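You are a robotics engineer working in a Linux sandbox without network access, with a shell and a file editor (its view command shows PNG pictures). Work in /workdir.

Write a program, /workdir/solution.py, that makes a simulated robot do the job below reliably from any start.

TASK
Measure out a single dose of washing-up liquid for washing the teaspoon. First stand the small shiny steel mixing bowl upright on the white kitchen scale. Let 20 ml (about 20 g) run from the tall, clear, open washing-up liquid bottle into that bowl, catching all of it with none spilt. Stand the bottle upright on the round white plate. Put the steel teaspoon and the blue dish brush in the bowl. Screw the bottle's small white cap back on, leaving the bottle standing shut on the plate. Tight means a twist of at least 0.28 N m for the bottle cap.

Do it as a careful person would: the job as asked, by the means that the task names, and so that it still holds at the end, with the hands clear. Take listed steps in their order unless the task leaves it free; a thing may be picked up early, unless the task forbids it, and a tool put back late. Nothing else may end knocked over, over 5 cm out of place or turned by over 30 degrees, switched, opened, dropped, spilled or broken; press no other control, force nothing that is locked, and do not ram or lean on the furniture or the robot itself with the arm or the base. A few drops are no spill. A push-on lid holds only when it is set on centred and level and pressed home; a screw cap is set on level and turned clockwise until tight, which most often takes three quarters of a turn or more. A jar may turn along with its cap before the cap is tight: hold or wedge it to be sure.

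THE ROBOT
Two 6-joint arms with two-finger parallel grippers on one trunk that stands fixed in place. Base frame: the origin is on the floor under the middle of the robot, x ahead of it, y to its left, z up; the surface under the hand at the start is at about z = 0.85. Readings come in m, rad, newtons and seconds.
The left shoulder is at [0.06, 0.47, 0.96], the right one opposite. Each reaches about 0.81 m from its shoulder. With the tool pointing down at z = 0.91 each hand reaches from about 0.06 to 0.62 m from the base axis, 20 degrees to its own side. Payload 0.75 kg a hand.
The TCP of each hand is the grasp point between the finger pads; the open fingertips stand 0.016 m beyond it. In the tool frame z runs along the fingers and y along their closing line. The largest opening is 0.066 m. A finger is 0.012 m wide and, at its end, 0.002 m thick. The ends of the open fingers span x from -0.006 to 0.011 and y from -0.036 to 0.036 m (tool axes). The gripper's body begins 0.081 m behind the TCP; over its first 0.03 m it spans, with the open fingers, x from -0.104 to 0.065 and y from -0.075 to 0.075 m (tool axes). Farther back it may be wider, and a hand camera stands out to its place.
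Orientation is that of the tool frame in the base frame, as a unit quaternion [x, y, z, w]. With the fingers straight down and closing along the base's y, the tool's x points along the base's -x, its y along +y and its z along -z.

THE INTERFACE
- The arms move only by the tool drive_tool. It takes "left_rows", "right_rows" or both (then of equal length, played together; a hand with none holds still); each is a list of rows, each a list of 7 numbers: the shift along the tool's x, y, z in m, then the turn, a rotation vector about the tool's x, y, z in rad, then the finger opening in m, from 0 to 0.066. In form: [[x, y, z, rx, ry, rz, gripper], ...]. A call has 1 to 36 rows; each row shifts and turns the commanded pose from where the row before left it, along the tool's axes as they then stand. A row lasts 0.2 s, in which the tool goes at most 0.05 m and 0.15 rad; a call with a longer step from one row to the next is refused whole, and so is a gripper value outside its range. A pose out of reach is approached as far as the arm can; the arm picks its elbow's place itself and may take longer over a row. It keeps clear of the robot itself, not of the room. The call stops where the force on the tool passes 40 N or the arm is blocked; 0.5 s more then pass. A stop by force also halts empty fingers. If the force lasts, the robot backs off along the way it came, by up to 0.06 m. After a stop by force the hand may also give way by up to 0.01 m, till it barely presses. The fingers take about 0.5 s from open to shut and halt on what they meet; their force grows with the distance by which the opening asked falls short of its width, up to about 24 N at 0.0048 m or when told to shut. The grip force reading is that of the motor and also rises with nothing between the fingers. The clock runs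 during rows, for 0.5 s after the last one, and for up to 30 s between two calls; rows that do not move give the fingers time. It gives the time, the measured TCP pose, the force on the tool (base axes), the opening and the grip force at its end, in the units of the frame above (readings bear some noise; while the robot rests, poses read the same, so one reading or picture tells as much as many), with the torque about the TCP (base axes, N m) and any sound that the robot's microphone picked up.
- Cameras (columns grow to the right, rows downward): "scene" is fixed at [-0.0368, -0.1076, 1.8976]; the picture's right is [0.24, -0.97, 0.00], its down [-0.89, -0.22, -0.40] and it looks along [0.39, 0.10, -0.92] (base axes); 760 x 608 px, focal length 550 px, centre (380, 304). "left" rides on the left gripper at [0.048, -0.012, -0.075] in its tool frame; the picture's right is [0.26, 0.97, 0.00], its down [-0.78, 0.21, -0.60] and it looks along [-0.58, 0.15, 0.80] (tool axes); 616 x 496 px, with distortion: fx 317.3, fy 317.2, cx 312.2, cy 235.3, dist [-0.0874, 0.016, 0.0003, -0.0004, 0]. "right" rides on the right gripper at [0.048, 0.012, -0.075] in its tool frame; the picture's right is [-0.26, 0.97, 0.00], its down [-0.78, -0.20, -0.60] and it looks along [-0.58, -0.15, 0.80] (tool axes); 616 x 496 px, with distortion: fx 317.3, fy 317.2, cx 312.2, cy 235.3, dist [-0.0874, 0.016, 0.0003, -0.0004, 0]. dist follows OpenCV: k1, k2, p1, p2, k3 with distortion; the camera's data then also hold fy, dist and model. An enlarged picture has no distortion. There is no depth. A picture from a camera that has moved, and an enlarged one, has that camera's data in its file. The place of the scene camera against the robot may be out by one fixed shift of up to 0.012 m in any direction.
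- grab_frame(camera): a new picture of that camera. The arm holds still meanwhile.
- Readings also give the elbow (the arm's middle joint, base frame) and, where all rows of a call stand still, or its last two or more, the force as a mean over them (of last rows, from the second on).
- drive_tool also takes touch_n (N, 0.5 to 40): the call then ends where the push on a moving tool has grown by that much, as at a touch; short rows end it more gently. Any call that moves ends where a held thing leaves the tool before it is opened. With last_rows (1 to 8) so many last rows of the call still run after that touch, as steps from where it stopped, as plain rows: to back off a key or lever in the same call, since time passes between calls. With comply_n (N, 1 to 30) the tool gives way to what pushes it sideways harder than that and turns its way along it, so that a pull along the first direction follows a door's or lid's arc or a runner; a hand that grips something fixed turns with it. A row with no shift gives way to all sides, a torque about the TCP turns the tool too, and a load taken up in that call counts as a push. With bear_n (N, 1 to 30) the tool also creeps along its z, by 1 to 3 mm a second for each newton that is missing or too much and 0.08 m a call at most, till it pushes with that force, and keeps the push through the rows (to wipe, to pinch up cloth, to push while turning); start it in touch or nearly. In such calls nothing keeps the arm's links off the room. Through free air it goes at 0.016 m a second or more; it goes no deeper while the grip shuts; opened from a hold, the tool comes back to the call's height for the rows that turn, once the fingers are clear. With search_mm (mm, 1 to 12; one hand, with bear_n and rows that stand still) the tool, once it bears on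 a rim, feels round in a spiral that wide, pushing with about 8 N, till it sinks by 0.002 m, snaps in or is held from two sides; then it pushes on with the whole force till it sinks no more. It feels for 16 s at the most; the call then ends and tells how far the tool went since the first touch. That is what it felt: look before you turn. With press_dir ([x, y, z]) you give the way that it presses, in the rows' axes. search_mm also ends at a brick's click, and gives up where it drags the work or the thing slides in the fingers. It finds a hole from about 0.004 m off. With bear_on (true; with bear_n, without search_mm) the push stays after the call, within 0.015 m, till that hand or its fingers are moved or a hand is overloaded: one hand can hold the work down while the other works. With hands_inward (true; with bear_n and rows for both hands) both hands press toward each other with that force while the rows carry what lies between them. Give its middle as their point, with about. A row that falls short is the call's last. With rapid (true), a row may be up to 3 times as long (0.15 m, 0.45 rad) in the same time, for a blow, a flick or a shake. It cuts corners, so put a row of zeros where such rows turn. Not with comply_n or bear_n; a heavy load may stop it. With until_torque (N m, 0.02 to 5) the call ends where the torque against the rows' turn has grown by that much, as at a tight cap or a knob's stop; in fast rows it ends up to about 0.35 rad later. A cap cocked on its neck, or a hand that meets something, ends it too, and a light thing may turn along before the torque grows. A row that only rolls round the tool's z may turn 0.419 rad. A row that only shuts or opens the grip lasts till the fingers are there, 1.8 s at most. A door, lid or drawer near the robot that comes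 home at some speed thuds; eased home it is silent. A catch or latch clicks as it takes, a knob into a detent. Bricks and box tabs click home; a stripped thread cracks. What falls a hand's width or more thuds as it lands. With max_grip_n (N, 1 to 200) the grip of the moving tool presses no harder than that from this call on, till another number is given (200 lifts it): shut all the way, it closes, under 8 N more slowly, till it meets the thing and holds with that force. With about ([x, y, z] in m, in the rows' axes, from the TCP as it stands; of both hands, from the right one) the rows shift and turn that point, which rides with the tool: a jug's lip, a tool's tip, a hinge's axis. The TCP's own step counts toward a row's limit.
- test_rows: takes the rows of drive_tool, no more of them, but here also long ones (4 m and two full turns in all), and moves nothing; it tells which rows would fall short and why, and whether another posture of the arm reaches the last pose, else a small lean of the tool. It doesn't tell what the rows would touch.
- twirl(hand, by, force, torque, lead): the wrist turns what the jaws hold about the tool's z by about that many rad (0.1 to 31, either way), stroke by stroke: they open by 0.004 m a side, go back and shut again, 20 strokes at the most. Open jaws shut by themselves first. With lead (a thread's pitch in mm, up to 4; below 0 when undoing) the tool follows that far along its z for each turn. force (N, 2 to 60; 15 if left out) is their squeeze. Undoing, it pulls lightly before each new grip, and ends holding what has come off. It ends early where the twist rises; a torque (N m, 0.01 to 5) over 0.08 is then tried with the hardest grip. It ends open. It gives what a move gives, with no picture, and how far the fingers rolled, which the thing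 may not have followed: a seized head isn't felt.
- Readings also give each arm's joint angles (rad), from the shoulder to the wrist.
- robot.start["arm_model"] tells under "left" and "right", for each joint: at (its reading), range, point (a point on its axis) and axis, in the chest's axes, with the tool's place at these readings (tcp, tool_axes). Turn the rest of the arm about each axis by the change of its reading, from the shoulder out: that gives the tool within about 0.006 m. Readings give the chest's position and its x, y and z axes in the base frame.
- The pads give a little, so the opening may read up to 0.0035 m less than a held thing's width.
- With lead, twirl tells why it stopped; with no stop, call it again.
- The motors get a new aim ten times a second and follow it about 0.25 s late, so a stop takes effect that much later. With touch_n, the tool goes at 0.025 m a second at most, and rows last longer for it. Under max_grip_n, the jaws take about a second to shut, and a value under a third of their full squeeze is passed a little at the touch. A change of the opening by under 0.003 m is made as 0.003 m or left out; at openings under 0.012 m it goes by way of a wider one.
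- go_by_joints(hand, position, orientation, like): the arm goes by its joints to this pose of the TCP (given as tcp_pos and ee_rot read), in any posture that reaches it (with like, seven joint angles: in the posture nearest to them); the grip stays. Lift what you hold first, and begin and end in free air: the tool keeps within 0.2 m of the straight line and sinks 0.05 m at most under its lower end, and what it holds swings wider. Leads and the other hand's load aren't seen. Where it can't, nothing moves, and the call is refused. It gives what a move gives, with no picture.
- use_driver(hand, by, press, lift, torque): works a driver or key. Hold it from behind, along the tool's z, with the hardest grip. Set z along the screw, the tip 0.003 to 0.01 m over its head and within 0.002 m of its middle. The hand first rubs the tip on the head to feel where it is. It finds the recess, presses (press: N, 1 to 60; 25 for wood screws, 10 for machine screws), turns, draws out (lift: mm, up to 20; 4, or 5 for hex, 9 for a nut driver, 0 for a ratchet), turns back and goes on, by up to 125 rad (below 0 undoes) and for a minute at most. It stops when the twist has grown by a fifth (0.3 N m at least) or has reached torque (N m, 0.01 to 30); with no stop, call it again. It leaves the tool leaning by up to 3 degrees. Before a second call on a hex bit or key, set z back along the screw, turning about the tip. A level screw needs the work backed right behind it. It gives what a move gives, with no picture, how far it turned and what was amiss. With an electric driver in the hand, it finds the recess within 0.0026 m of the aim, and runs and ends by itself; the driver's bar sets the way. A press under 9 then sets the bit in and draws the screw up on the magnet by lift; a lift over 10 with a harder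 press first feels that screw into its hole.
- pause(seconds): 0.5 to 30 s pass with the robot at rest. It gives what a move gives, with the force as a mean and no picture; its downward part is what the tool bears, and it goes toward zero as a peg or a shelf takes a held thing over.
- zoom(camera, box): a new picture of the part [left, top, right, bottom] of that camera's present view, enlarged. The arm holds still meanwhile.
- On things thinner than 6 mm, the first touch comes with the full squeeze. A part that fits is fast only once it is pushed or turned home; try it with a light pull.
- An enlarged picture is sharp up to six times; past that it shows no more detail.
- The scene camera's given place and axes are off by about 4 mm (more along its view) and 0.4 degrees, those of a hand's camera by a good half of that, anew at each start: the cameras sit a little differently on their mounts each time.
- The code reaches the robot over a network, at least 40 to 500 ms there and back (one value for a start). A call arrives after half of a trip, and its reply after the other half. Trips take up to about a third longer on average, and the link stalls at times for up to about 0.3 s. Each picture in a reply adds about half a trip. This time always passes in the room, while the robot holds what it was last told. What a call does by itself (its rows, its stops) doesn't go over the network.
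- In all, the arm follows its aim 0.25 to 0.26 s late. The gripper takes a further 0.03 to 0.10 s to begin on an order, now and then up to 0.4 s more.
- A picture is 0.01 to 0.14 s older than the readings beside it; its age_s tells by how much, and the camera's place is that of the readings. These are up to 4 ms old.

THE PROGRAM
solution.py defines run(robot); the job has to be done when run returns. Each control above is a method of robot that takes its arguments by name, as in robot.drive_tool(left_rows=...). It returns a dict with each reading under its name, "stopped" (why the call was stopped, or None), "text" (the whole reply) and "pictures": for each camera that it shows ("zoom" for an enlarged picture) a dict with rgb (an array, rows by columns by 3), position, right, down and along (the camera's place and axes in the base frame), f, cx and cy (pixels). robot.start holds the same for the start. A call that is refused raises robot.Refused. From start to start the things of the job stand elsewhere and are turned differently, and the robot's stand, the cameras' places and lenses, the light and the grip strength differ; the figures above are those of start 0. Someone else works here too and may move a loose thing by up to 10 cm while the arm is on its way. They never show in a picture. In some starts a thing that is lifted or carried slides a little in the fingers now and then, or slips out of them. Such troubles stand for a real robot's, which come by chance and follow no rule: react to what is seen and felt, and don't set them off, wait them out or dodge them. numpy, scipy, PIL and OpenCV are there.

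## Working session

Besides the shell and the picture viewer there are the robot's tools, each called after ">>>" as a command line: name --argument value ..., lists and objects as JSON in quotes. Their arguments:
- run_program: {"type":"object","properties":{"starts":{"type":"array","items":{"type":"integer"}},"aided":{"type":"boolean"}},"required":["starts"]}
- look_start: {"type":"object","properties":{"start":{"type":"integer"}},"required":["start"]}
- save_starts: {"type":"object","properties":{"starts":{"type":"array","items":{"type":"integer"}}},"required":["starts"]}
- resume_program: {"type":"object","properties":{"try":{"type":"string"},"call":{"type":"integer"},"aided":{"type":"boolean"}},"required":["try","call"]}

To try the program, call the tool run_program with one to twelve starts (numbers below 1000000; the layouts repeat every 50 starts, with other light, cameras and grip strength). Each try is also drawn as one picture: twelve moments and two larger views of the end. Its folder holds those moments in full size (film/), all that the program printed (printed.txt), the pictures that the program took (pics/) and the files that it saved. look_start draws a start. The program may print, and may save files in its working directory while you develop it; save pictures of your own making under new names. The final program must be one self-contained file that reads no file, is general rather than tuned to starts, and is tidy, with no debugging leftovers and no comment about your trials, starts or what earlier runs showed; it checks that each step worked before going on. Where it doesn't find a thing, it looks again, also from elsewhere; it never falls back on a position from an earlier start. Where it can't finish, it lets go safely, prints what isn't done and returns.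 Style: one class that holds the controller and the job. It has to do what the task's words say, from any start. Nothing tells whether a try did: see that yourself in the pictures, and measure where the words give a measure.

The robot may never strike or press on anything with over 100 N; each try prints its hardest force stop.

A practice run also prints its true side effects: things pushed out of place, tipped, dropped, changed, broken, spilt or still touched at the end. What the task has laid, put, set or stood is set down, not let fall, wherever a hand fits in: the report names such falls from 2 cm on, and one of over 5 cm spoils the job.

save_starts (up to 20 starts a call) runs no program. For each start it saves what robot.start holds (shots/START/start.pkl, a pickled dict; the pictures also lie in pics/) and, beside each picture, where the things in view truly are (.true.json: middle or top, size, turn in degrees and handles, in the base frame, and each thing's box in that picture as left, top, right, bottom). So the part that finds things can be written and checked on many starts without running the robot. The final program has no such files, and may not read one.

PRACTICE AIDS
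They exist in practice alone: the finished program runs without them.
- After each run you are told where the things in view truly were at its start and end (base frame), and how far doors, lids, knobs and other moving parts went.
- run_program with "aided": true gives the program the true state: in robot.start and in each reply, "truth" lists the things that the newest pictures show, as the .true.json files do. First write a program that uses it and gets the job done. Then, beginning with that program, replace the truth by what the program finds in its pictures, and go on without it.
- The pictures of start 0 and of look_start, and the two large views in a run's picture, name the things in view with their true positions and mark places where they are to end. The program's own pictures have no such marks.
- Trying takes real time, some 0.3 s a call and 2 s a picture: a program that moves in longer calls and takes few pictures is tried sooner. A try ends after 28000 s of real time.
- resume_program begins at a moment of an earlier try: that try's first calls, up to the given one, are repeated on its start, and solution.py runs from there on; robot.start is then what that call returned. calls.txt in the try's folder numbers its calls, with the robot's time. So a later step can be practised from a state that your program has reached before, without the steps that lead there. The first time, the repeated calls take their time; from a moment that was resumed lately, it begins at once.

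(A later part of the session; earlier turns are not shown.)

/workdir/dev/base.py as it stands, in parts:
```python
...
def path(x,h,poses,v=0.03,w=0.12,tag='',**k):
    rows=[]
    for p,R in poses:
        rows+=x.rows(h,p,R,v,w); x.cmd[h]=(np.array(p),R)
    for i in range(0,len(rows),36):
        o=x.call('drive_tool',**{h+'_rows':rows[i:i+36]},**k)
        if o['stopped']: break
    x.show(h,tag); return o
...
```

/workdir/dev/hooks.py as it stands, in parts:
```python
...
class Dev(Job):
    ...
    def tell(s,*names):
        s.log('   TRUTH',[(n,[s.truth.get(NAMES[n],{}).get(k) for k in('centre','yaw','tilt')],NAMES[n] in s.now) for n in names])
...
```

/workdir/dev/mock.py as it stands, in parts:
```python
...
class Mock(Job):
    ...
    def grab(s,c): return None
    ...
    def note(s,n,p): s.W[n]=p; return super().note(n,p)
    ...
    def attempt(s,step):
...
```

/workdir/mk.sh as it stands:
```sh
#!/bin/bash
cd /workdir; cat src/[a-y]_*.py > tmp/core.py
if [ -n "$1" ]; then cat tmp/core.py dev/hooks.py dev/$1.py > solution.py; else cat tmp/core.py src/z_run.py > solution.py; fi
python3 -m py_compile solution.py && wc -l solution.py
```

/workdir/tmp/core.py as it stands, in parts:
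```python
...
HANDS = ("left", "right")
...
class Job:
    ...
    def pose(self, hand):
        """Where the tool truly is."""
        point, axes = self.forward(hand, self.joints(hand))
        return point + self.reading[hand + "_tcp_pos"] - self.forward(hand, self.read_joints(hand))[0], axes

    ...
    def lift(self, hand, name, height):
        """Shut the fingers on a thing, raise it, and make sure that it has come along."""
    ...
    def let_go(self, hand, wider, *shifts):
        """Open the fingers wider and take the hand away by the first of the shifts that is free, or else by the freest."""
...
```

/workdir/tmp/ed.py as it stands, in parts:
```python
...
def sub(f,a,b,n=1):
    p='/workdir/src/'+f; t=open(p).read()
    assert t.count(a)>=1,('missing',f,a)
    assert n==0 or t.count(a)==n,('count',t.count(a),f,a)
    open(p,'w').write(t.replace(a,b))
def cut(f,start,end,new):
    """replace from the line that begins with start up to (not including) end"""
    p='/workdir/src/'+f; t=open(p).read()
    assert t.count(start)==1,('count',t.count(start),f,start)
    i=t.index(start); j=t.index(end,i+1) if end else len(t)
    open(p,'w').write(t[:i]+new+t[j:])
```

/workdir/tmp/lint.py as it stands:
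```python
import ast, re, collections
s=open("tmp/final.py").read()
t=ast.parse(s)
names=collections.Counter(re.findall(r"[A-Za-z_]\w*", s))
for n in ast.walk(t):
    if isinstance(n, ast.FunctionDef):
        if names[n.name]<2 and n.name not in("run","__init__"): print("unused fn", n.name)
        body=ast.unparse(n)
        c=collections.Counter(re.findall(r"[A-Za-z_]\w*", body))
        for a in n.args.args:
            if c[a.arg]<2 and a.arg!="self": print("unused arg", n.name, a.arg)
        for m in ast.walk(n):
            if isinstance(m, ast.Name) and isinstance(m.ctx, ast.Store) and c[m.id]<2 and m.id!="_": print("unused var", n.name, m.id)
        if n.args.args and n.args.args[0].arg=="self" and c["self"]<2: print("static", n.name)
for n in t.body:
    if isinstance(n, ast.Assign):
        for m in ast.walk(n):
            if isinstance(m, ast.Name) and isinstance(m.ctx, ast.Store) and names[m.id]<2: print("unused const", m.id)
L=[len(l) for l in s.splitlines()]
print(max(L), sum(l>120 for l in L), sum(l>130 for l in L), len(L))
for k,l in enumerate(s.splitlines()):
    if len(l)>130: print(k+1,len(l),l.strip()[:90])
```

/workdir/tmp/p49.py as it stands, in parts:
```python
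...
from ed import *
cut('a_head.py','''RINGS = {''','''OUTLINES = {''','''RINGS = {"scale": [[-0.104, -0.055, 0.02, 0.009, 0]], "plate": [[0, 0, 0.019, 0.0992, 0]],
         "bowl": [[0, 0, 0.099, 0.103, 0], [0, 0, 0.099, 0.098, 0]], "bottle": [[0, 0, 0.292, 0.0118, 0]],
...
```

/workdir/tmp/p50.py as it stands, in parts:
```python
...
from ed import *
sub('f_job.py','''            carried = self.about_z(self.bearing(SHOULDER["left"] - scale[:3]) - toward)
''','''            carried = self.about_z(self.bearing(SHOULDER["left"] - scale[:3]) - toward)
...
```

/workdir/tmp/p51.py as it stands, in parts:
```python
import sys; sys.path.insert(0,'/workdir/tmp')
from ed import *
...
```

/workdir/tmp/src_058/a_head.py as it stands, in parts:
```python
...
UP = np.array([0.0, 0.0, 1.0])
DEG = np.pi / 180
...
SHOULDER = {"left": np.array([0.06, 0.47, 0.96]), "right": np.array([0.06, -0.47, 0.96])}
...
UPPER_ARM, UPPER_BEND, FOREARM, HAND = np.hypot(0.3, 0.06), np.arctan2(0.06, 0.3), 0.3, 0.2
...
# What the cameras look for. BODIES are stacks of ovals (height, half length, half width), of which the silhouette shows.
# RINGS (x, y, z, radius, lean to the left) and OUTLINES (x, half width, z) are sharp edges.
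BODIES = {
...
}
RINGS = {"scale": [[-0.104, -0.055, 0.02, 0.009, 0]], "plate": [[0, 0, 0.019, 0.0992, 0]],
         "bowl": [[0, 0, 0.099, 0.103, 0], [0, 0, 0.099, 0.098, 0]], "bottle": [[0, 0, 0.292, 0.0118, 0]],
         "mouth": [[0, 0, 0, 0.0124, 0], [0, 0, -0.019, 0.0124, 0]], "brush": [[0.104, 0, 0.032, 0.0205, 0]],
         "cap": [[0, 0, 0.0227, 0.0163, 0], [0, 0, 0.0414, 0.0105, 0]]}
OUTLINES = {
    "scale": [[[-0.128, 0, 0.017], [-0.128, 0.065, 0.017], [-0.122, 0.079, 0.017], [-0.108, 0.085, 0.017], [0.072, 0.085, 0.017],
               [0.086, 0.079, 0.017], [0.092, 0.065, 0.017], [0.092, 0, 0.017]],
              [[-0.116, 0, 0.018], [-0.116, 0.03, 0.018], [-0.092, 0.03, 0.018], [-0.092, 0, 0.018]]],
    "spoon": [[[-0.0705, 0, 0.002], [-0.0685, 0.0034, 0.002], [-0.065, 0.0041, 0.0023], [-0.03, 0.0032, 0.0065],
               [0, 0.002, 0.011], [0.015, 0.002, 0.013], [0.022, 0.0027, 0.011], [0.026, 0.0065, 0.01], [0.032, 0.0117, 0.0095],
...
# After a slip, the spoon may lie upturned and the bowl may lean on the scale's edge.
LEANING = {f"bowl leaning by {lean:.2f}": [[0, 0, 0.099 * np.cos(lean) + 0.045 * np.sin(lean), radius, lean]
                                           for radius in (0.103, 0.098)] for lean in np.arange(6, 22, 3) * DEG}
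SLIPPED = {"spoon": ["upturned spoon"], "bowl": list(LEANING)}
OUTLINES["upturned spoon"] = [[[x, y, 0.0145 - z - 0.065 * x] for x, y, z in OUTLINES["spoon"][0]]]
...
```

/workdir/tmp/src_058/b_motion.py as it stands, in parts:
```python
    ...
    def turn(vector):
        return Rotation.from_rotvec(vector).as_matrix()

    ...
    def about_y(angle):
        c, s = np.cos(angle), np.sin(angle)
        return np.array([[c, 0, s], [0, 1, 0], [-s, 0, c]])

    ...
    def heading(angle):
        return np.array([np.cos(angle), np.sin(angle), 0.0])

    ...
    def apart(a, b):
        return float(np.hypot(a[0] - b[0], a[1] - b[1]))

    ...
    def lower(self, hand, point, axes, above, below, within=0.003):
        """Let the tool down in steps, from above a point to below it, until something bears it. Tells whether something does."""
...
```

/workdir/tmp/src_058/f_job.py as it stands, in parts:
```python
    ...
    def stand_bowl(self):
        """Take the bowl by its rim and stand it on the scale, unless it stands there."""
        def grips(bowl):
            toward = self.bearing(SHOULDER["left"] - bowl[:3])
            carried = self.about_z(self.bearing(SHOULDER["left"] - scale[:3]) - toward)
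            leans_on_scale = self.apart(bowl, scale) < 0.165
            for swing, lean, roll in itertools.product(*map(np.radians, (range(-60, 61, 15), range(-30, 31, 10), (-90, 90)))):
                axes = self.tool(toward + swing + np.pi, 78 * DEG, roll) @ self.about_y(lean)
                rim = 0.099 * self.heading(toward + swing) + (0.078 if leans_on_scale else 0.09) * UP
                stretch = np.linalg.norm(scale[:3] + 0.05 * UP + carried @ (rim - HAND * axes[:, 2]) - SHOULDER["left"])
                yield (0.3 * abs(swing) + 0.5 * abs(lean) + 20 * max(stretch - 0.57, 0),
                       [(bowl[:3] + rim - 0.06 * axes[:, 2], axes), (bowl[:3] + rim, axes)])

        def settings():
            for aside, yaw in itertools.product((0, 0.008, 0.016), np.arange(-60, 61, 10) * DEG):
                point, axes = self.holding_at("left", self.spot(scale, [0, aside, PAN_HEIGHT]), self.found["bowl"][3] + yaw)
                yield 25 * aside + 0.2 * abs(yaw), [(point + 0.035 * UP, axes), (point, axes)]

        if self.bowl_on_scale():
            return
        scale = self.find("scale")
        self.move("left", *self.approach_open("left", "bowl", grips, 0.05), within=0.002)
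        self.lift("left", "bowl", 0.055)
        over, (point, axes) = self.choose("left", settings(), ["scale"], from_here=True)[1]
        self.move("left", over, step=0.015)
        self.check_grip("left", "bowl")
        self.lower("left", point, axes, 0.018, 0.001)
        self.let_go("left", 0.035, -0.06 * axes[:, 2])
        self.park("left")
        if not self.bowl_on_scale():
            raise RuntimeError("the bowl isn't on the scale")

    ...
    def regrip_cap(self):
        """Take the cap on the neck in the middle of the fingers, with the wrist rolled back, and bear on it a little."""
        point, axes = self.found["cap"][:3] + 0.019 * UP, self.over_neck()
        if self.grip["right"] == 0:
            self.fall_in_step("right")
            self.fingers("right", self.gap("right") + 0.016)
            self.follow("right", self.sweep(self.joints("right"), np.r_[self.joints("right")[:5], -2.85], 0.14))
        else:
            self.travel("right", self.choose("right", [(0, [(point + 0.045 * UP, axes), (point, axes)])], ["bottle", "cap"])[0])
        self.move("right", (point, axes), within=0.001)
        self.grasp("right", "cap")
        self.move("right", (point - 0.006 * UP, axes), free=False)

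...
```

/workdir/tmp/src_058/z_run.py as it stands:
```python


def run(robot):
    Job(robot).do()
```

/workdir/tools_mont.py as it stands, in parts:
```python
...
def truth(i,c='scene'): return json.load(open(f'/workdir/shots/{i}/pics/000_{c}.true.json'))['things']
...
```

```bash
cd /workdir; cat dev/mock.py | head -80; cat tmp/sum.sh; cat dev/x8.py; cat src/d_finding.py
```

```text
"""kinematic mock: checks that the planning works on the saved layouts"""
from dev.off import *
import traceback
NAMES={'scale':'kitchen scale pan','plate':'side plate','bowl':'steel mixing bowl','bottle':'washing-up liquid bottle','cap':'bottle cap','spoon':'teaspoon','brush':'dish brush'}
WIDTH={'bowl':0.0104,'bottle':0.04,'cap':0.032,'spoon':0.005,'brush':0.016,'neck':0.012}
class Mock(Job):
    def __init__(s,i,shake=0):
        super().__init__(NoRobot(load(i))); s.W={}; s.rep=[]; s.nrows=0; s.w=173; s.target=None; s.elbow={}; s.dead=False; s.stepname=''
        T={t['name']:t for t in truth(i)}
        for n,m in NAMES.items():
            if m in T: t=T[m]; s.W[n]=np.r_[(t.get('centre') or t['top'])[:2],COUNTER,0 if n in('scale','plate','bowl','cap') else t['yaw']*DEG]
        s.W['cap']=s.W['scale']+[0,-0.3,0,0]
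        s.g=np.random.default_rng(i+100*shake); s.late=os.environ.get('LATE')
        if shake and not s.late: s.shift(['bowl','bottle','cap','spoon','brush','plate'][s.g.integers(6)])
    def shift(s,n):
            g=s.g; s.late=None
            for _ in range(200):
                p=s.W[n]+np.r_[g.uniform(.04,.1)*s.heading(g.uniform(0,6.3)),0]; b=np.array(BALLS[n]); c=s.spot(p,b[:,:3])
                ok=p[0]>s.W['scale'][0]+FRONT_EDGE+(.05 if n in('bowl','plate') else .02) and (c[:,0]+b[:,3]).max()<s.W['scale'][0]+.09
                for m in s.W:
                    if m!=n: o=np.array(BALLS[m]); d=s.spot(s.W[m],o[:,:3]); ok&=(np.linalg.norm(c[:,None,:2]-d[:,:2],axis=2)-b[:,3:]-o[:,3]).min()>0.01 and s.apart(p,s.W[m])>.05
                if ok: s.W[n]=p; s.rep.append('moved:%s(%.2f %.2f)'%(n,p[0]-s.W['scale'][0],p[1])); break
    def ask(s,c,**k): return {'stopped':None}
    def fall_in_step(s,h): pass
    def roll(s,h,a,**k): s.drive(h,[s.joints(h)+[0,0,0,0,0,a]])
    def drive(s,h,path,free=True,caution=1,after=None):
        q=path[-1]; s.nrows+=len(path)+4; s.reading[h+'_joint angles']=np.insert(q,2,0); s.reading[h+'_tcp_pos']=s.forward(h,q)[0]
        s.reading['right_ft_torque']=[0,0,0.08+np.clip(s.joints('right')[5]-1.4,0,.37)]
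        e=min(p[2] for p in path); k=s.stepname
        s.elbow[k]=min(s.elbow.get(k,9),e)
    def settle(s,*a,**k): pass
    def fingers(s,h,o):
        s.grip[h]=o=min(o,OPEN); s.reading[h+'_finger_gap']=WIDTH[s.holds(h)] if o==0 and h in s.held else o
    def grasp(s,h,n): s.grip[h]=0; s.reading[h+'_finger_gap']=WIDTH[n]
    def lower(s,h,p,R,*a,**k): s.move(h,(p-(CAP_DEPTH*UP if k else 0),R)); return True
    def approach(s,h,n,*a,**k):
        s.target=n
        if s.late==n: s.shift(n)
        return super().approach(h,n,*a,**k)
    def grab(s,c): return None
    def enlarge(s,*a): return None
    def draw_map(s): pass
    def calibrate(s,h): pass
    def note(s,n,p): s.W[n]=p; return super().note(n,p)
    def search(s,n,v,strip=None): return 1,s.W[n]
    def locate(s,n,v,near): return 1,s.W[n]
    def weigh(s,v,last=None): s.w+=5; return s.w
    def find_mouth(s,m,axes): return m
    def find_held_cap(s): return s.held['right'][1]
    def turn_bottle(s): s.rep.append('TURN'); super().turn_bottle()
    def slide_plate(s,t): s.rep.append('SLIDE%.0f'%(100*s.apart(t,s.found['plate']))); super().slide_plate(t)
    def drag_plate(s,t): s.rep.append('DRAG%.0f'%(100*s.apart(t,s.found['plate']))); super().drag_plate(t)
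    def travel(s,h,g,*a):
        t=time.time(); n=s.nrows; super().travel(h,g,*a)
        if time.time()-t>1.5 or s.nrows-n>90: s.rep.append('(route %s %.0fs %d rows)'%(traceback.extract_stack()[-2].name,time.time()-t,s.nrows-n))
    def choose(s,h,options,touch=(),*a,**k):
        options=list(options); t=time.time(); q,poses=super().choose(h,options,touch,*a,**k); path=s.trace(h,poses,q); room=s.clearance(h,path,touch)
        c=next(c for c,p in options if p is poses)-min(c for c,p in options); who=traceback.extract_stack()[-2].name; who=s.target if who=='approach' else who
        if who=='bowl' and 'left' in s.held:
            z=s.body(h,path[-1])[:len(s.load[h]),2]-.868; s.rep.append('%s+%.0fmm z%.0f r%.0f'%(s.held[h][0],c/60*1e3,1e3*z.mean(),room*1e3))
        elif room<0.0055 or c>0.9 or time.time()-t>4: s.rep.append('%s(c%.1f r%.0f %.0fs)'%(who,c,room*1e3,time.time()-t))
        return q,poses
    def attempt(s,step):
        s.stepname=step.__name__
        if s.dead or (ONLY and s.stepname not in ONLY+['survey']):
            s.weight=200; return
        for k in range(3):
            try: return step()
            except Exception as e:
                s.rep.append('%s in %s: %r @%s'%('FAIL' if k==2 else 'retry',step.__name__,e,'>'.join(f.name for f in traceback.extract_tb(e.__traceback__)[1:] if f.name not in('choose','<lambda>')) if k!=1 else ''))
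            for h in HANDS[::-1]:
                with contextlib.suppress(RuntimeError): s.clear(h)
        s.dead=step.__name__!='prepare'
        return 'x'
ONLY=os.environ.get('ONLY','').split()
def one(a):
    i,shake=a; s=Mock(i,shake); t=time.time(); s.do()
    return '%2d %3.0fs rows %4d '%(i,time.time()-t,s.nrows)+' '.join(s.rep)+' | '+' '.join('%s %.2f'%(k[:9],e) for k,e in s.elbow.items() if e<0.75)
if __name__=='__main__':
    from multiprocessing import Pool
#!/bin/bash
# summary of a batch
for d in runs/$1_start*; do echo -n "${d#runs/}: W "; grep "WEIGH" $d/log.txt | awk '{printf "%s ",$5}' | tail -c 44; echo -n " T "; grep ROLL $d/log.txt | tail -4 | awk '{printf "%s ",$9}'; grep -h "^Not\|^Nothing" $d/printed.txt | tr '\n' ' '; grep -h SOUND $d/log.txt | awk '{printf "%s%s ",$1,$6}'; echo; done
def run(robot):
    Dev(robot).do()

    # ------------------------------------------------------------------ finding the things

    def floor(self, name, point):
        """The height on which a thing stands at a point."""
        for thing, under, reach, height in (("bowl", "scale", 0.08, PAN_HEIGHT), ("bottle", "plate", 0.06, PLATE_FLOOR),
                                            ("cap", "bottle", 0.025, BOTTLE_HEIGHT - CAP_DEPTH)):
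            if name == thing and under in self.obstacles and self.apart(point, self.found[under]) < reach:
                return self.found[under][2] + height
        return COUNTER

    def spot(self, place, offset):
        """A point given in the frame of a thing at a place (x, y, z, turn)."""
        return place[:3] + np.asarray(offset) @ self.about_z(place[3]).T

    def cap_on(self):
        return "cap" in self.found and self.found["cap"][2] > COUNTER

    def note(self, name, place):
        balls = np.array(BALLS[name])
        x, y, z = self.spot(place, balls[:, :3]).T
        self.found[name], self.obstacles[name] = place, np.c_[x, y, balls[:, 3], z + balls[:, 3]]
        if name == "bottle" and self.cap_on():
            self.note("cap", place + [0, 0, BOTTLE_HEIGHT - CAP_DEPTH, 0])
        return place

    def locate(self, name, view, near, doubt=0.15):
        """The fit and the place of a thing near a rough place, in a view or, from afar, in an enlarged one."""
        middle, frame, lever = FRAMES[name]
        place = np.r_[near[:2], self.floor(name, near), near[3]]
        centre, expected = place[:3] + middle * UP, place
        if np.linalg.norm(centre - view["position"]) > 0.001 * view["f"]:
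            view, expected = self.enlarge(view, centre, frame), None
        coarse, fine = (0.001, 0.0005) if name == "spoon" else (0.0015, 0.0006)
        rough, sharp = (self.edge_view(view, name, centre, grain, doubt) for grain in (coarse, fine))
        matches = []
        for turn in np.arange(0, 180, 30) * DEG if name == "bottle" and expected is None else [0]:
            first = self.match(name, rough, place + [0, 0, 0, turn], 0.016, 0.3, 0.8 * coarse, expected)[1]
            matches.append(self.match(name, sharp, first, 1.5 * coarse, 1.5 * coarse / max(lever, 0.001), 0.8 * fine, expected))
        return max(matches, key=lambda match: match[0] + 0.025 * (match is matches[0]))

    def search(self, name, camera, strip=None):
        """The fit and the place of the best match for a thing on the counter, in a new picture or an enlarged strip of it.

        The back of the counter is cluttered, so the likely places at its front are looked at first."""
        view, swing = self.grab(camera), 0.1 if name == "scale" else np.pi
        middle, reach = (view["position"][1], np.inf if camera == "scene" else 0.4) if strip is None else (strip, 0.17)
        centre = np.array([0.5, middle, COUNTER + FRAMES[name][0]])
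        part, grain = (view, GRAINS[name]) if strip is None else (self.enlarge(view, centre, 0.235), 0.6 * GRAINS[name])
        edges = self.edge_view(part, name, centre, grain, 1)
        front = self.found["scale"][0] + FRONT_EDGE if "scale" in self.found else 0.3
        tiles = itertools.product(front + np.arange(0.033, 0.42, 0.066), np.arange(-0.69, 0.56, 0.066))
        likely = [self.match(name, edges, np.array([x, y, COUNTER, 0]), 0.033, swing, 1.5 * grain)
                  for x, y in tiles if abs(y - middle) < reach]
        best = (-np.inf, None)
        for _, place in sorted(likely, key=lambda match: 0.25 * match[1][0] - match[0])[:7]:
            match = self.locate(name, view, place, 0.5 if name in ("spoon", "bottle") else 0.15)
            best = max(best, match, key=lambda match: match[0])
            if best[0] > CERTAIN[name] + 0.08:
                break
        return best

    def lookouts(self, hand, aim):
        """Poses from which a hand's camera has a wide, free view of the counter around a point."""
        for swing, pitch, far in itertools.product((0, -0.5, 0.5), (90, 75, 60, 45), (0.38, 0.3)):
            axes = self.tool(self.bearing(aim - SHOULDER[hand]) + swing, pitch * DEG)
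            yield abs(swing) + 0.01 * (90 - pitch) - 4 * (far - 0.38), [(aim - axes @ [-0.04, 0, far], axes)]

    def looks(self, name, cameras):
        """One look for a thing after another: where it was, everywhere, with the free arms aside, closer, from their hands."""
        for camera in cameras if name in self.found else ():
            fit, place = self.locate(name, self.cameras[camera] if camera == "scene" else self.grab(camera), self.found[name])
            yield fit + EXPECTED, place
        yield self.search(name, "scene")
        hands = [hand for hand in HANDS if self.grip[hand] > 0]
        for hand in hands:
            self.park(hand)
        fit, guess = self.search(name, "scene")
        yield fit, guess
        last = self.found.get(name, self.found.get("bottle", guess))[:2]
        for strip in sorted(STRIPS, key=lambda y: abs(y - last[1])):
            yield self.search(name, "scene", strip)
        aims = sorted(itertools.product((0.36, 0.56), (-0.55, -0.25, 0.05, 0.35)), key=lambda aim: self.apart(aim, last))
        for aim in [guess] * int(fit + EXPECTED > CERTAIN[name]) + [last] + aims if hands and self.sightings else ():
            aim = self.at_height(aim, COUNTER)
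            hand = min(hands, key=lambda hand: self.apart(aim, SHOULDER[hand]))
            if self.can(hand, self.lookouts(hand, aim)):
                self.travel(hand, self.choose(hand, self.lookouts(hand, aim))[0])
                match = self.search(name, hand)
                self.park(hand)
                yield match

    def find(self, name, cameras=("scene",)):
        """The place (x, y, z, turn) of a thing as it is seen now."""
        for fit, place in self.looks(name, cameras):
            if fit > CERTAIN[name]:
                return self.note(name, place)
        raise RuntimeError(f"the {name} isn't to be seen")

    def known(self, name):
        """The place at which a thing was last seen or left."""
        return self.found[name] if name in self.found else self.find(name)

    def find_held_cap(self):
        """Where the middle of the cap's lower edge lies in the frame of the right tool. The cap may have slid or swung."""
        view = self.grab("right")
        point, axes = self.pose("right")
        edges = self.edge_view(view, "cap", point, 0.0004)
        across, best = np.arange(-0.012, 0.0121, 0.0003), (0.3, None)
        for depth, swing in itertools.product(np.arange(0.012, 0.034, 0.0005), np.arange(-16, 17, 2) * DEG):
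            turn = axes @ self.about_y(swing) * [1, -1, -1]
            from_cap = dict(edges, position=(edges["position"] - point - depth * axes[:, 2]) @ turn, axes=turn.T @ edges["axes"])
            fits = self.fits("cap", from_cap, np.zeros(4), np.c_[across, 0 * across])
            if fits.max() > best[0]:
                best = fits.max(), np.array([across[fits.argmax()], 0, depth])
        if best[1] is None:
            raise RuntimeError("the cap doesn't sit straight in the hand")
        return best[1]

    def find_mouth(self, rough, axes):
        """Hold the cap at two places beside the bottle's mouth, and find the neck's faint rings in both pictures."""
        ticks = np.arange(-0.012, 0.0121, 0.0003)
        shifts, fits = np.stack(np.meshgrid(ticks, ticks), -1).reshape(-1, 2), 0
        for side in (-0.012, 0.012):
            self.move("right", (rough + 0.018 * UP - axes @ (self.held["right"][1] + [0.03, side, 0]), axes))
            view = self.enlarge(self.grab("right"), rough, 0.04)
            fits += self.fits("mouth", self.edge_view(view, "mouth", rough + 0.01 * UP, 0.0004), np.r_[rough, 0], shifts) / 2
        if fits.max() < 0.25:
            raise RuntimeError("the bottle's mouth isn't to be seen")
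        return rough + [*shifts[fits.argmax()], 0]

    def read_display(self, view):
        """The number on the scale's display in an enlarged picture, or None."""
        rows, columns = np.mgrid[-130:130, -220:220] * 0.0002
        points = self.spot(self.found["scale"], DISPLAY + np.stack([-rows, -columns, 0 * rows], -1))
        grey = self.sample(self.corrected(view), points)[0].mean(-1)
        _, labels, boxes, _ = cv2.connectedComponentsWithStats((grey < 0.42 * np.median(grey)).astype(np.uint8))
        number = ""
        for label in np.argsort(boxes[:, 0]):
            x, y, width, height, _ = boxes[label]
            if 50 < height < 85 and 30 < width < 65 and abs(y + height / 2 - 130) < 60:
                ink = cv2.resize(np.float32(labels[y:y + height, x:x + width] == label), (5, 8), interpolation=cv2.INTER_AREA)
                misfits = np.sqrt(((DIGITS - ink.ravel()) ** 2).mean(1))
                number += str(misfits.argmin()) if misfits.min() < 0.2 else "?"
        return int(number[:-1]) if number[:-1].isdigit() else None

    def weigh(self, view, last=None):
        """What the scale shows once it has come to rest, read with the camera of a view."""
        for _ in range(8):
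            weight = self.read_display(self.enlarge(view, self.spot(self.found["scale"], DISPLAY), 0.04))
            if weight is not None and weight == last:
                return weight
            last = weight
            self.ask("pause", seconds=2)
        raise RuntimeError("the scale can't be read")
```

```bash
cd /workdir; cat src/d_edges.py; cat dev/x18.py; tail -30 runs/058_start113/log.txt | cut -c1-160; grep -n "" runs/058_start113/calls.txt | sed -n 40,75p | cut -c1-120
```

```text
    # ------------------------------------------------------------------ matching shapes to pictures

    @staticmethod
    def refine(corners, step):
        """Points along a line through the corners, at most a step apart."""
        corners = np.asarray(corners, float)
        counts = (np.linalg.norm(np.diff(corners, axis=0), axis=1) / step).astype(int) + 1
        return np.vstack([np.linspace(a, b, n, endpoint=False) for a, b, n in zip(corners, corners[1:], counts)] + [corners[-1]])

    def shape(self, name):
        """A thing's sharp edges as points and tangents, and its body as a grid of points with the normals between them."""
        if name not in self.shapes:
            around = np.linspace(0, 2 * np.pi, 91)
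            circle = np.array([self.heading(angle) for angle in around])
            lines = [middle + radius * circle @ self.turn([lean, 0, 0]) for *middle, radius, lean in RINGS.get(name, [])]
            lines += [np.multiply(outline, [1, side, 1]) for outline in OUTLINES.get(name, []) for side in (-1, 1)]
            lines = [self.refine(line, 0.001) for line in lines] or [np.zeros((1, 3))]
            points = np.vstack([(line[1:] + line[:-1]) / 2 for line in lines])
            tangents = np.vstack([np.diff(line, axis=0) for line in lines])
            z, a, b = self.refine(BODIES.get(name, np.zeros((1, 3))), 0.003).T[..., None]
            grid = np.stack([a * np.cos(around), b * np.sin(around), z + 0 * around], -1)
            normals = np.cross(grid[:-1, 1:] - grid[1:, :-1], grid[1:, 1:] - grid[:-1, :-1])
            normals = normals / np.linalg.norm(normals, axis=2, keepdims=True)
            self.shapes[name] = points, tangents, grid, np.concatenate([normals, normals[:, :1]], 1)
        return self.shapes[name]

    def edges(self, name, eye):
        """Points on the edges that a thing shows to an eye, and the edges' directions there, all in the thing's frame."""
        points, tangents, grid, normals = self.shape(name)
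        facing = np.einsum("ijk,ijk->ij", normals, eye - grid[:-1])
        for di, dj in ((1, 0), (0, 1)):
            i, j = np.nonzero(facing[di:, dj:] * facing[:len(facing) - di, :facing.shape[1] - dj] < 0)
            share = (facing[i, j] / (facing[i, j] - facing[i + di, j + dj]))[:, None]
            rim = grid[i + di, j + dj]
            points = np.vstack([points, rim])
            tangents = np.vstack([tangents, np.cross((1 - share) * normals[i, j] + share * normals[i + di, j + dj], eye - rim)])
        return points, tangents / np.linalg.norm(tangents, axis=1, keepdims=True)

    def hiding(self, view, name, point):
        """Groups of balls that may hide a thing at a point from a view: higher things, the arms and their loads."""
        for other in set(BALLS) & set(self.obstacles) - {name}:
            posts = self.obstacles[other]
            yield posts[posts[:, 3] > point[2] + 0.002][:, [0, 1, 3, 2]] + [0, 0, 0, 0.007]
        for hand in HANDS:
            load, body = np.split(self.body(hand, self.joints(hand)), [len(self.load[hand])])
            if self.holds(hand) != name:
                yield from (load, body[0:6:2] * [1, 1, 1, 1.15], body[1:6:2] * [1, 1, 1, 1.15])
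            if hand != view["camera"]:
                yield from (body[6:12], body[12:], np.array([body[-1], [*SHOULDER[hand], 0.05]]))

    def unhidden(self, view, name, point):
        """For each pixel of a true view: 1 if a thing at a point could show in it, else 0."""
        mask = np.ones(view["rgb"].shape[:2], np.float32)
        circle = np.array([self.heading(angle)[:2] for angle in np.arange(16) * np.pi / 8])
        for balls in self.hiding(view, name, point):
            depths = (balls[:, :3] - view["position"]) @ view["axes"][:, 2]
            balls, depths = balls[depths > 1.5 * balls[:, 3]], depths[depths > 1.5 * balls[:, 3]]
            rims = self.project(view, balls[:, :3])[:, None] + (view["f"] * balls[:, 3] / depths)[:, None, None] * circle
            if len(rims):
                cv2.fillConvexPoly(mask, cv2.convexHull(rims.clip(-9999, 9999).reshape(-1, 2).round().astype(np.int32)), 0)
        return mask

    def edge_view(self, view, name, point, grain, doubt=0.15):
        """The true view, shrunk to pixels of about grain at a point, with each pixel's edge and whether it isn't hidden.

        An edge is the unit vector at twice its angle, times its clearness. A thing's hidden edges count against it by doubt."""
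        view = self.corrected(view)
        shrink = min(np.linalg.norm(point - view["position"]) / (view["f"] * grain), 1)
        small = cv2.resize(view["rgb"].astype(np.float32), None, fx=shrink, fy=shrink, interpolation=cv2.INTER_AREA)
        view = dict(view, rgb=small, f=view["f"] * shrink, fy=view.get("fy", view["f"]) * shrink,
                    cx=(view["cx"] + 0.5) * shrink - 0.5, cy=(view["cy"] + 0.5) * shrink - 0.5)
        level = cv2.GaussianBlur(np.log(small + 20), (0, 0), 0.6)
        if name == "brush":
            level = 0.3 * (level[..., 2] - level[..., 0] - 0.25).clip(0)
        x, y = (np.atleast_3d(cv2.Scharr(level, -1, *order)) / 32 for order in ((1, 0), (0, 1)))
        cosine, sine, power = (cv2.GaussianBlur(part.mean(-1), (0, 0), 0.7) for part in (x * x - y * y, 2 * x * y, x * x + y * y))
        usual = 0.6 * power + cv2.GaussianBlur(power, (0, 0), 3) + 0.006 ** 2
        edges = np.dstack([cosine / usual, sine / usual, np.ones_like(usual)])
        return dict(view, doubt=doubt, edges=edges * self.unhidden(view, name, point)[..., None])

    def fits(self, name, view, place, shifts):
        """How well a thing's edges lie on those of an edge view, at each of the shifts (x, y) from a place.

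        The edges that run in a thing's main direction count for less, or any straight line would fit."""
        turn = self.about_z(place[3])
        points, tangents = self.edges(name, (view["position"] - place[:3]) @ turn)
        points = place[:3] + points @ turn.T
        pixels = self.project(view, points)
        kept = np.unique(np.rint(pixels / 3) @ [1, 1e4], return_index=True)[1]
        kept = kept[self.inside(view, pixels[kept], -0.3 * len(view["rgb"]))]
        if len(kept) < 12:
            return np.zeros(len(shifts))
        points, pixels, tangents = points[kept], pixels[kept], tangents[kept] @ turn.T
        along, forth, aside = (self.project(view, points + 1e-3 * way) - pixels for way in (tangents, *np.eye(3)[:2]))
        places = np.c_[np.ones(len(shifts)), 1e3 * shifts].astype(np.float32) @ np.float32([pixels, forth, aside]).reshape(3, -1)
        found = cv2.remap(view["edges"], places.reshape(len(shifts), -1, 2), None, cv2.INTER_LINEAR)
        angle = 2 * np.arctan2(along[:, 0], -along[:, 1])
        ways = np.c_[np.cos(angle), np.sin(angle)]
        weights = np.zeros((len(kept), 3, 2), np.float32)
        weights[:, :2, 0] = ways - 0.6 * ways.mean(0)
        weights[:, 2, 1] = (weights[:, :2, 0] * ways).sum(1)
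        agreeing, seen = (found.reshape(len(shifts), -1) @ weights.reshape(-1, 2)).T
        return agreeing / (seen + view["doubt"] * (weights[:, 2, 1].sum() - seen) + 4)

    def match(self, name, view, near, reach, swing, step, expected=None):
        """The fit and the place of the best match on a grid of places within reach of one and turned by up to swing.

        Where the view leaves it open, the place keeps to the one expected."""
        ticks = np.arange(-np.ceil(reach / step), np.ceil(reach / step) + 1) * step
        shifts = np.stack(np.meshgrid(ticks, ticks), -1).reshape(-1, 2)
        swing, lever = min(swing, PERIODS[name] / 2), FRAMES[name][2]
        best = (-np.inf, near)
        shapes = [name] + (SLIPPED.get(name, []) if name in self.taken_at and near[2] == COUNTER else [])
        for shape, turn in itertools.product(shapes, np.linspace(-swing, swing, 2 * round(swing * lever / step) + 1)):
            fits = self.fits(shape, view, near + [0, 0, 0, turn], shifts)
            if expected is not None:
                off = near + [0, 0, 0, turn] - expected
                fits -= 0.06 * np.log1p((((off[:2] + shifts) ** 2).sum(1) + (0.05 * off[3]) ** 2) / 0.006 ** 2)
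            if fits.max() > best[0]:
                best = fits.max(), near + [*shifts[fits.argmax()], 0, turn]
        return best

def run(robot):
    s=Dev(robot,'047_start224/state_survey'); s.ncall=78
    s.in_step={h:False for h in HANDS}; s.grip['left']=0.0418
    s.taken_at['bowl']=s.pose('left'); s.note('bowl',np.array([0.563,0.066,0.868,0.3]))
    s.skip=0; print(s.attempt(s.stand_bowl)); s.grab('scene'); s.tell('bowl'); print(s.truth['steel mixing bowl'],s.notes)

[1362 1613.6 r3453] ==== STEP return_plate
[1363 1613.6 r3455] LOCATE plate scene fit 0.63 OK [ 0.3864 -0.2472  0.85   -0.    ] moved 0.0 off [3.4 5.8]  v1363_scene.pkl 1.5s
[1364 1613.6 r3456] LOCATE bottle scene fit 0.65 OK [ 0.495  -0.086   0.85   -1.4676] moved 0.0 off [2. 5.] -3.1 v1364_scene.pkl 1.5s
[1364 1613.6 r3456]   choose NONE of 108 0.2s
[1364 1613.6 r3456] MISHAP return_plate Traceback (most recent call last):
  File "solution.py", line 1806, in logged
    try: return step()
                ~~~~^^
  File "solution.py", line 1320, in return_plate
    self.slide_plate(self.plate_home)
    ~~~~~~~~~~~~~~~~^^^^^^^^^^^^^^^^^
  File "solution.py", line 1275, in slide_plate
    *way_down, (point, axes) = self.approach_open("right", "plate", pushes)
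                               ~~~~~~~~~~~~~~~~~~^^^^^^^^^^^^^^^^^^^^^^^^^^
  File "solution.py", line 1120, in approach_open
    return self.approach(hand, name, grips, suits=suits)
           ~~~~~~~~~~~~~^^^^^^^^^^^^^^^^^^^^^^^^^^^^^^^^
  File "solution.py", line 1104, in approach
    q, poses = self.choose(hand, plans(planned), (name, "counter", *touch), suits)
               ~~~~~~~~~~~^^^^^^^^^^^^^^^^^^^^^^^^^^^^^^^^^^^^^^^^^^^^^^^^^^^^^^^^
  File "solution.py", line 1765, in choose
    try: q,poses=super().choose(h,options,*a,**k)
                 ~~~~~~~~~~~~~~^^^^^^^^^^^^^^^^^^
  File "solution.py", line 344, in choose
    raise RuntimeError(f"the {hand} arm has no way to do it")
RuntimeError: the right arm has no way to do it

[1364 1613.6 r3456] SAVED return_plate at call 1364
[1364 1613.6 r3456] END ['search:bowl/scene', 'search:bowl/scene', 'search:bowl/scene', 'search:bowl/scene', 'search:bowl/scene', 'search:bowl/scene', 'search:b
40:40 80.6 s pause
41:41 80.8 s grab_frame
42:42 84.8 s drive_tool
43:43 86.0 s pause
44:44 86.2 s grab_frame
45:45 94.0 s drive_tool
46:46 94.2 s zoom
47:47 94.8 s zoom
48:48 95.2 s zoom
49:49 95.6 s zoom
50:50 96.1 s grab_frame
51:51 102.6 s zoom
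52:52 103.1 s grab_frame
53:53 111.0 s zoom
54:54 111.5 s grab_frame
55:55 112.0 s zoom
56:56 112.4 s zoom
57:57 112.8 s zoom
58:58 118.6 s drive_tool
59:59 119.8 s pause
60:60 120.0 s grab_frame
61:61 122.2 s drive_tool
62:62 123.1 s drive_tool
63:63 124.6 s drive_tool
64:64 126.4 s drive_tool
65:65 129.9 s drive_tool
66:66 131.2 s drive_tool
67:67 132.1 s drive_tool
68:68 133.0 s drive_tool
69:69 134.0 s drive_tool
70:70 134.9 s drive_tool
71:71 135.8 s drive_tool
72:72 136.8 s drive_tool
73:73 137.7 s drive_tool
74:74 138.7 s drive_tool
75:75 140.0 s drive_tool
```

```bash
cd /workdir; cat > tmp/e60.py <<'E'
import sys; sys.path.insert(0,'/workdir/tmp')
from ed import *
sub('f_job.py','''        """Take the bowl by its rim and stand it on the scale, unless it stands there."""''','''        """Take the bowl by its wall, deep enough that it can't swing, and stand it on the scale, unless it stands there."""''')
sub('f_job.py','''            leans_on_scale = self.apart(bowl, scale) < 0.165
''','''            across, height = (0.0955, 0.064) if self.apart(bowl, scale) < 0.165 else (0.0966, 0.074)  # So near, it leans on it.
''')
sub('f_job.py','''78 * DEG, roll) @ self.about_y(lean)
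                rim = 0.099 * self.heading(toward + swing) + (0.078 if leans_on_scale else 0.09) * UP
                stretch = np.linalg.norm(scale[:3] + 0.05 * UP + carried @ (rim - HAND * axes[:, 2]) - SHOULDER["left"])
''','''76.5 * DEG, roll) @ self.about_y(lean)
                wall = across * self.heading(toward + swing) + height * UP
                stretch = np.linalg.norm(scale[:3] + 0.06 * UP + carried @ (wall - HAND * axes[:, 2]) - SHOULDER["left"])
''')
sub('f_job.py','''[(bowl[:3] + rim - 0.06 * axes[:, 2], axes), (bowl[:3] + rim, axes)])''','''[(bowl[:3] + wall - 0.076 * axes[:, 2], axes), (bowl[:3] + wall, axes)])''')
sub('f_job.py','''[(point + 0.035 * UP, axes), (point, axes)]

        if self.bowl_on_scale''','''[(point + 0.045 * UP, axes), (point, axes)]

        if self.bowl_on_scale''')
sub('f_job.py','self.lift("left", "bowl", 0.055)','self.lift("left", "bowl", 0.065)')
sub('f_job.py','''        self.lower("left", point, axes, 0.018, 0.001)
        self.let_go("left", 0.035, -0.06 * axes[:, 2])''','''        self.lower("left", point, axes, 0.022, 0.001)
        self.let_go("left", 0.035, -0.076 * axes[:, 2], -0.06 * axes[:, 2])''')
sub('a_head.py','''# RINGS (x, y, z, radius, lean to the left) and OUTLINES''','''# RINGS (x, y, z, radius, and how they lean about x and y) and OUTLINES''')
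cut('a_head.py','RINGS = {"scale"','OUTLINES = {','''RINGS = {"scale": [[-0.104, -0.055, 0.02, 0.009, 0, 0]], "plate": [[0, 0, 0.019, 0.0992, 0, 0]],
         "bowl": [[0, 0, 0.099, 0.103, 0, 0], [0, 0, 0.099, 0.098, 0, 0]], "bottle": [[0, 0, 0.292, 0.0118, 0, 0]],
         "mouth": [[0, 0, 0, 0.0124, 0, 0], [0, 0, -0.019, 0.0124, 0, 0]], "brush": [[0.104, 0, 0.032, 0.0205, 0, 0]],
         "cap": [[0, 0, 0.0227, 0.0163, 0, 0], [0, 0, 0.0414, 0.0105, 0, 0]]}
''')
cut('a_head.py','LEANING = {','SLIPPED = ','''LEANING = {f"bowl leaning by {lean:.2f} toward {way:.2f}":
           [[0, 0, 0.099 * np.cos(lean) + 0.045 * np.sin(lean), radius, lean * np.sin(way), -lean * np.cos(way)]
            for radius in (0.103, 0.098)] for lean in np.arange(6, 22, 3) * DEG for way in np.radians([50, 90, 130])}
''')
sub('d_edges.py','''            lines = [middle + radius * circle @ self.turn([lean, 0, 0]) for *middle, radius, lean in RINGS.get(name, [])]
''','''            lines = [ring[:3] + ring[3] * circle @ self.turn([*ring[4:], 0]) for ring in RINGS.get(name, [])]
''')
E
./py tmp/e60.py; sed -n '/^RINGS = /,/^RINGS.update/p' src/a_head.py | cut -c1-140; grep -n "def turn" -A3 src/b_motion.py; grep -n "STEP\|MISHAP\|FINGERS\|fingers" runs/058_start113/log.txt | head -20 | cut -c1-150; ls runs/058_start113 | grep state
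```

```text
RINGS = {"scale": [[-0.104, -0.055, 0.02, 0.009, 0, 0]], "plate": [[0, 0, 0.019, 0.0992, 0, 0]],
         "bowl": [[0, 0, 0.099, 0.103, 0, 0], [0, 0, 0.099, 0.098, 0, 0]], "bottle": [[0, 0, 0.292, 0.0118, 0, 0]],
         "mouth": [[0, 0, 0, 0.0124, 0, 0], [0, 0, -0.019, 0.0124, 0, 0]], "brush": [[0.104, 0, 0.032, 0.0205, 0, 0]],
         "cap": [[0, 0, 0.0227, 0.0163, 0, 0], [0, 0, 0.0414, 0.0105, 0, 0]]}
OUTLINES = {
    "scale": [[[-0.128, 0, 0.017], [-0.128, 0.065, 0.017], [-0.122, 0.079, 0.017], [-0.108, 0.085, 0.017], [0.072, 0.085, 0.017],
               [0.086, 0.079, 0.017], [0.092, 0.065, 0.017], [0.092, 0, 0.017]],
              [[-0.116, 0, 0.018], [-0.116, 0.03, 0.018], [-0.092, 0.03, 0.018], [-0.092, 0, 0.018]]],
    "spoon": [[[-0.0705, 0, 0.002], [-0.0685, 0.0034, 0.002], [-0.065, 0.0041, 0.0023], [-0.03, 0.0032, 0.0065],
               [0, 0.002, 0.011], [0.015, 0.002, 0.013], [0.022, 0.0027, 0.011], [0.026, 0.0065, 0.01], [0.032, 0.0117, 0.0095],
               [0.04, 0.0142, 0.009], [0.047, 0.0144, 0.009], [0.056, 0.0126, 0.009], [0.064, 0.0084, 0.01],
               [0.068, 0.004, 0.01], [0.069, 0, 0.01]]],
    "brush": [[[-0.123, 0, 0.007], [-0.121, 0.0057, 0.007], [-0.114, 0.0105, 0.006], [-0.06, 0.0122, 0.009],
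               [-0.03, 0.0112, 0.0145], [0, 0.009, 0.02], [0.035, 0.0074, 0.028], [0.07, 0.0087, 0.032], [0.086, 0.01, 0.032]]],
}
# After a slip, the spoon may lie upturned and the bowl may lean on the scale's edge.
LEANING = {f"bowl leaning by {lean:.2f} toward {way:.2f}":
           [[0, 0, 0.099 * np.cos(lean) + 0.045 * np.sin(lean), radius, lean * np.sin(way), -lean * np.cos(way)]
            for radius in (0.103, 0.098)] for lean in np.arange(6, 22, 3) * DEG for way in np.radians([50, 90, 130])}
SLIPPED = {"spoon": ["upturned spoon"], "bowl": list(LEANING)}
OUTLINES["upturned spoon"] = [[[x, y, 0.0145 - z - 0.065 * x] for x, y, z in OUTLINES["spoon"][0]]]
RINGS.update(LEANING)
4:    def turn(vector):
5-        return Rotation.from_rotvec(vector).as_matrix()
6-
7-    @staticmethod
8:    def turn_vector(matrix):
9-        return Rotation.from_matrix(matrix).as_rotvec()
10-
11-    @staticmethod
1:[0 0.0 r0] ==== STEP survey
41:[55 94.0 r184] ==== STEP stand_bowl
49:[63 124.6 r194]   fingers 0 l p [0.4777 0.3425 0.9381]  q [ 0.43  0.16  1.83 -0.39  0.91 -1.52] F [-3.1, 1.1, 3.1] T [-0.03, -0.1, -0.03] gap 0.010
62:[75 140.0 r210]   fingers 0.0402 l p [0.562  0.1595 0.9639]  q [ 0.64  0.64  0.99 -0.29  1.2  -1.79] F [-13.5, 11.1, -6.0] T [-0.08, -0.29, -0.06] 
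222:[219 304.4 r623] MISHAP stand_bowl Traceback (most recent call last):
236:[219 304.4 r623] ==== STEP stand_bowl
394:[364 462.3 r1004] MISHAP stand_bowl Traceback (most recent call last):
408:[364 462.3 r1004] ==== STEP stand_bowl
566:[509 620.0 r1354] MISHAP stand_bowl Traceback (most recent call last):
580:[509 620.0 r1354] ==== STEP stand_bowl
738:[653 778.2 r1700] MISHAP stand_bowl Traceback (most recent call last):
753:[653 778.2 r1700] ==== STEP prepare
782:[683 829.0 r1792]   fingers 0 r p [ 0.6196 -0.2234  0.8736]  q [ 0.42  0.77  1.04 -0.    0.98 -0.01] F [25.5, 11.2, 0.1] T [-0.23, 0.46, -0.04] ga
794:[694 842.3 r1816]   fingers 0.067 r p [ 0.5697 -0.3361  0.8706]  q [ 0.25  0.49  1.57  0.01  0.74 -0.01] F [3.5, 2.2, 5.2] T [-0.26, 0.43, -0.02] 
799:[698 850.3 r1831] ==== STEP dose
911:[800 957.0 r2080] MISHAP dose Traceback (most recent call last):
934:[800 957.0 r2080] ==== STEP dose
1022:[887 1032.2 r2265] MISHAP dose Traceback (most recent call last):
1045:[887 1032.2 r2265] ==== STEP dose
1133:[974 1106.0 r2449] MISHAP dose Traceback (most recent call last):
state_dose.pkl
state_prepare.pkl
state_put_brush_in.pkl
state_put_spoon_in.pkl
state_return_plate.pkl
state_shut_bottle.pkl
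state_stand_bottle.pkl
state_stand_bowl.pkl
state_survey.pkl
```

```bash
cd /workdir; sed -n 58,70p runs/058_start113/log.txt | cut -c1-170; cat > dev/x22.py <<'E'
def run(robot):
    s=Dev(robot,'058_start113/state_survey'); s.ncall=78
    s.in_step={h:False for h in HANDS}; s.grip['left']=0.0402
    s.taken_at['bowl']=s.pose('left'); s.note('bowl',np.array([0.563,0.066,0.868,0.3]))
    s.skip=0; print(s.attempt(s.stand_bowl)); s.grab('scene'); s.tell('bowl'); print(s.truth['steel mixing bowl'],s.notes)
E
./mk.sh x22; tail -8 dev/mock.py; time (./py dev/mock.py 2>&1 | cut -c1-170 | grep -v "^$" | grep "FAIL\|retry\|bowl(" )
```

```text
[71 135.8 r206]   drive 1 l p [0.5641 0.1571 0.9684] err [2.4 1.3 3.1] [ 0.  -0.5  0.3] q [ 0.64  0.66  0.95 -0.29  1.23 -1.81] F [21.4, -16.4, 8.1] T [-0.13, 0.17, 0.08]
[72 136.8 r207]   drive 1 l p [0.5636 0.1578 0.9675] err [1.8 1.7 5. ] [-0.1 -0.6  0.5] q [ 0.64  0.65  0.96 -0.29  1.22 -1.8 ] F [19.9, -15.3, 8.1] T [-0.11, 0.14, 0.1] 
[73 137.7 r208]   drive 1 l p [0.5635 0.1582 0.9655] err [1.6 1.9 5.8] [-0.4 -1.   0.3] q [ 0.64  0.64  0.99 -0.29  1.19 -1.8 ] F [19.7, -15.2, 7.4] T [-0.05, 0.01, 0.11]
[74 138.7 r209]   drive 1 l p [0.5635 0.1577 0.964 ] err [1.5 1.2 7.1] [-0.4 -1.   0.3] q [ 0.64  0.64  1.   -0.29  1.18 -1.79] F [19.7, -15.1, 7.7] T [-0.1, 0.11, 0.12] 
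[75 140.0 r210]   fingers 0.0402 l p [0.562  0.1595 0.9639]  q [ 0.64  0.64  0.99 -0.29  1.2  -1.79] F [-13.5, 11.1, -6.0] T [-0.08, -0.29, -0.06] gap 0.0400 0
[76 141.9 r213]   drive 6 l p [0.5378 0.1582 1.017 ] err [-0.4  0.2 -1.9] [ 0.1  0.3 -0.2] q [ 0.67  0.56  0.95 -0.28  1.33 -1.81] F [-1.3, 1.4, -9.0] T [-0.14, -0.15, -0
[77 147.9 r224]   drive 26 l p [0.2017 0.6287 1.1579] err [ 1.7 -1.3 -2.1] [-1.3 -0.6 -0.6] q [-0.86 -0.42  1.65  0.02  1.92 -0.02] F [7.6, 8.1, 9.2] T [0.27, -0.17, 0.0]
[78 147.9 r225] LOCATE bowl scene fit 0.08 LOW [ 0.6064  0.0631  0.868  -0.3444] moved 20.6 off [-117.6 -114.9]  v078_scene.pkl 1.4s
[78 147.9 r225] SEARCH bowl scene None
[80 147.9 r230] LOCATE bowl scene fit 0.28 LOW [ 0.7243  0.1881  0.85   -0.    ] moved 3.2 off [ 0.3 10.1]  v080_scene.pkl 2.3s
[81 147.9 r231] LOCATE bowl scene fit 0.30 LOW [ 0.4919 -0.3739  0.85   -0.    ] moved 4.1 off [-232.1 -551.9]  v081_scene.pkl 1.5s
[82 147.9 r232] LOCATE bowl scene fit 0.29 LOW [ 0.478  -0.3591  0.85   -0.    ] moved 4.1 off [-246.  -537.1]  v082_scene.pkl 0.9s
[83 147.9 r234] LOCATE bowl scene fit 0.26 LOW [ 0.7254  0.1904  0.85   -0.    ] moved 25.4 off [ 1.4 12.4]  v083_scene.pkl 1.6s
1821 solution.py
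def one(a):
    i,shake=a; s=Mock(i,shake); t=time.time(); s.do()
    return '%2d %3.0fs rows %4d '%(i,time.time()-t,s.nrows)+' '.join(s.rep)+' | '+' '.join('%s %.2f'%(k[:9],e) for k,e in s.elbow.items() if e<0.75)
if __name__=='__main__':
    from multiprocessing import Pool
    shake=int(os.environ.get('SHAKE',0)); L=list(map(int,sys.argv[1:])) or range(40)
    with Pool(2) as p:
        for r in p.imap(one,[(i,shake) for i in L]): print(r,flush=True)
real	2m2.161s
user	3m55.615s
sys	0m1.381s
```

>>> resume_program --try "058_start113" --call 77 --aided true

```text
start 113: the program ran to its end; ended at 234 s after 56 calls; force stops 0; side effects: none; picture: runs/060_start113/film.png
truly, at the start (base frame, m): steel mixing bowl middle [0.56, 0.28, 0.9], turned -90.0 degrees; kitchen scale pan top [0.618, 0.07, 0.868], turned -90.0 degrees; washing-up liquid bottle middle [0.49, -0.09, 0.997], turned -82.0 degrees; side plate middle [0.498, -0.395, 0.86], turned 108.0 degrees; teaspoon middle [0.39, -0.018, 0.857], turned -136.0 degrees; dish brush middle [0.392, 0.187, 0.87], turned 88.0 degrees
truly, at the end (base frame, m): steel mixing bowl middle [0.613, 0.071, 0.918], turned -91.0 degrees; kitchen scale pan top [0.618, 0.07, 0.868], turned -90.0 degrees; washing-up liquid bottle middle [0.49, -0.09, 0.997], turned -82.0 degrees; side plate middle [0.498, -0.395, 0.86], turned 108.0 degrees; teaspoon middle [0.39, -0.018, 0.857], turned -136.0 degrees; dish brush middle [0.392, 0.187, 0.87], turned 88.0 degrees
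truly, parts that move: kitchen scale tare button slides from 0 (shut) to 2 (open) mm: -0 at the start, -0 to -0 on the way, -0 at the end; left hot plate heat dial turns from 210 (shut) to 0 (open) degrees: 210 at the start, 210 to 210 on the way, 210 at the end; right hot plate heat dial turns from 210 (shut) to 0 (open) degrees: 210 at the start, 210 to 210 on the way, 210 at the end; spray bottle trigger turns from 0 (shut) to 20 (open) degrees: -0 at the start, -0 to -0 on the way, -0 at the end; timer dial turns from 0 (shut) to 355 (open) degrees: 0 at the start, 0 to 0 on the way, 0 at the end
None
{'name': 'steel mixing bowl', 'centre': [0.613, 0.071, 0.918], 'size': [0.208, 0.205, 0.1], 'yaw': -91.0, 'tilt': 0, 'foot_top_z': [0.868, 0.968]} ["stand_bowl@106:the bowl isn't on the scale"]
```

```bash
cd /workdir; cat src/[a-z]_*.py > tmp/final.py; ./py tmp/lint.py; ./mk.sh x8; rm -rf tmp/src_061; cp -r src tmp/src_061
```

```text
130 71 0 1728
1818 solution.py
```

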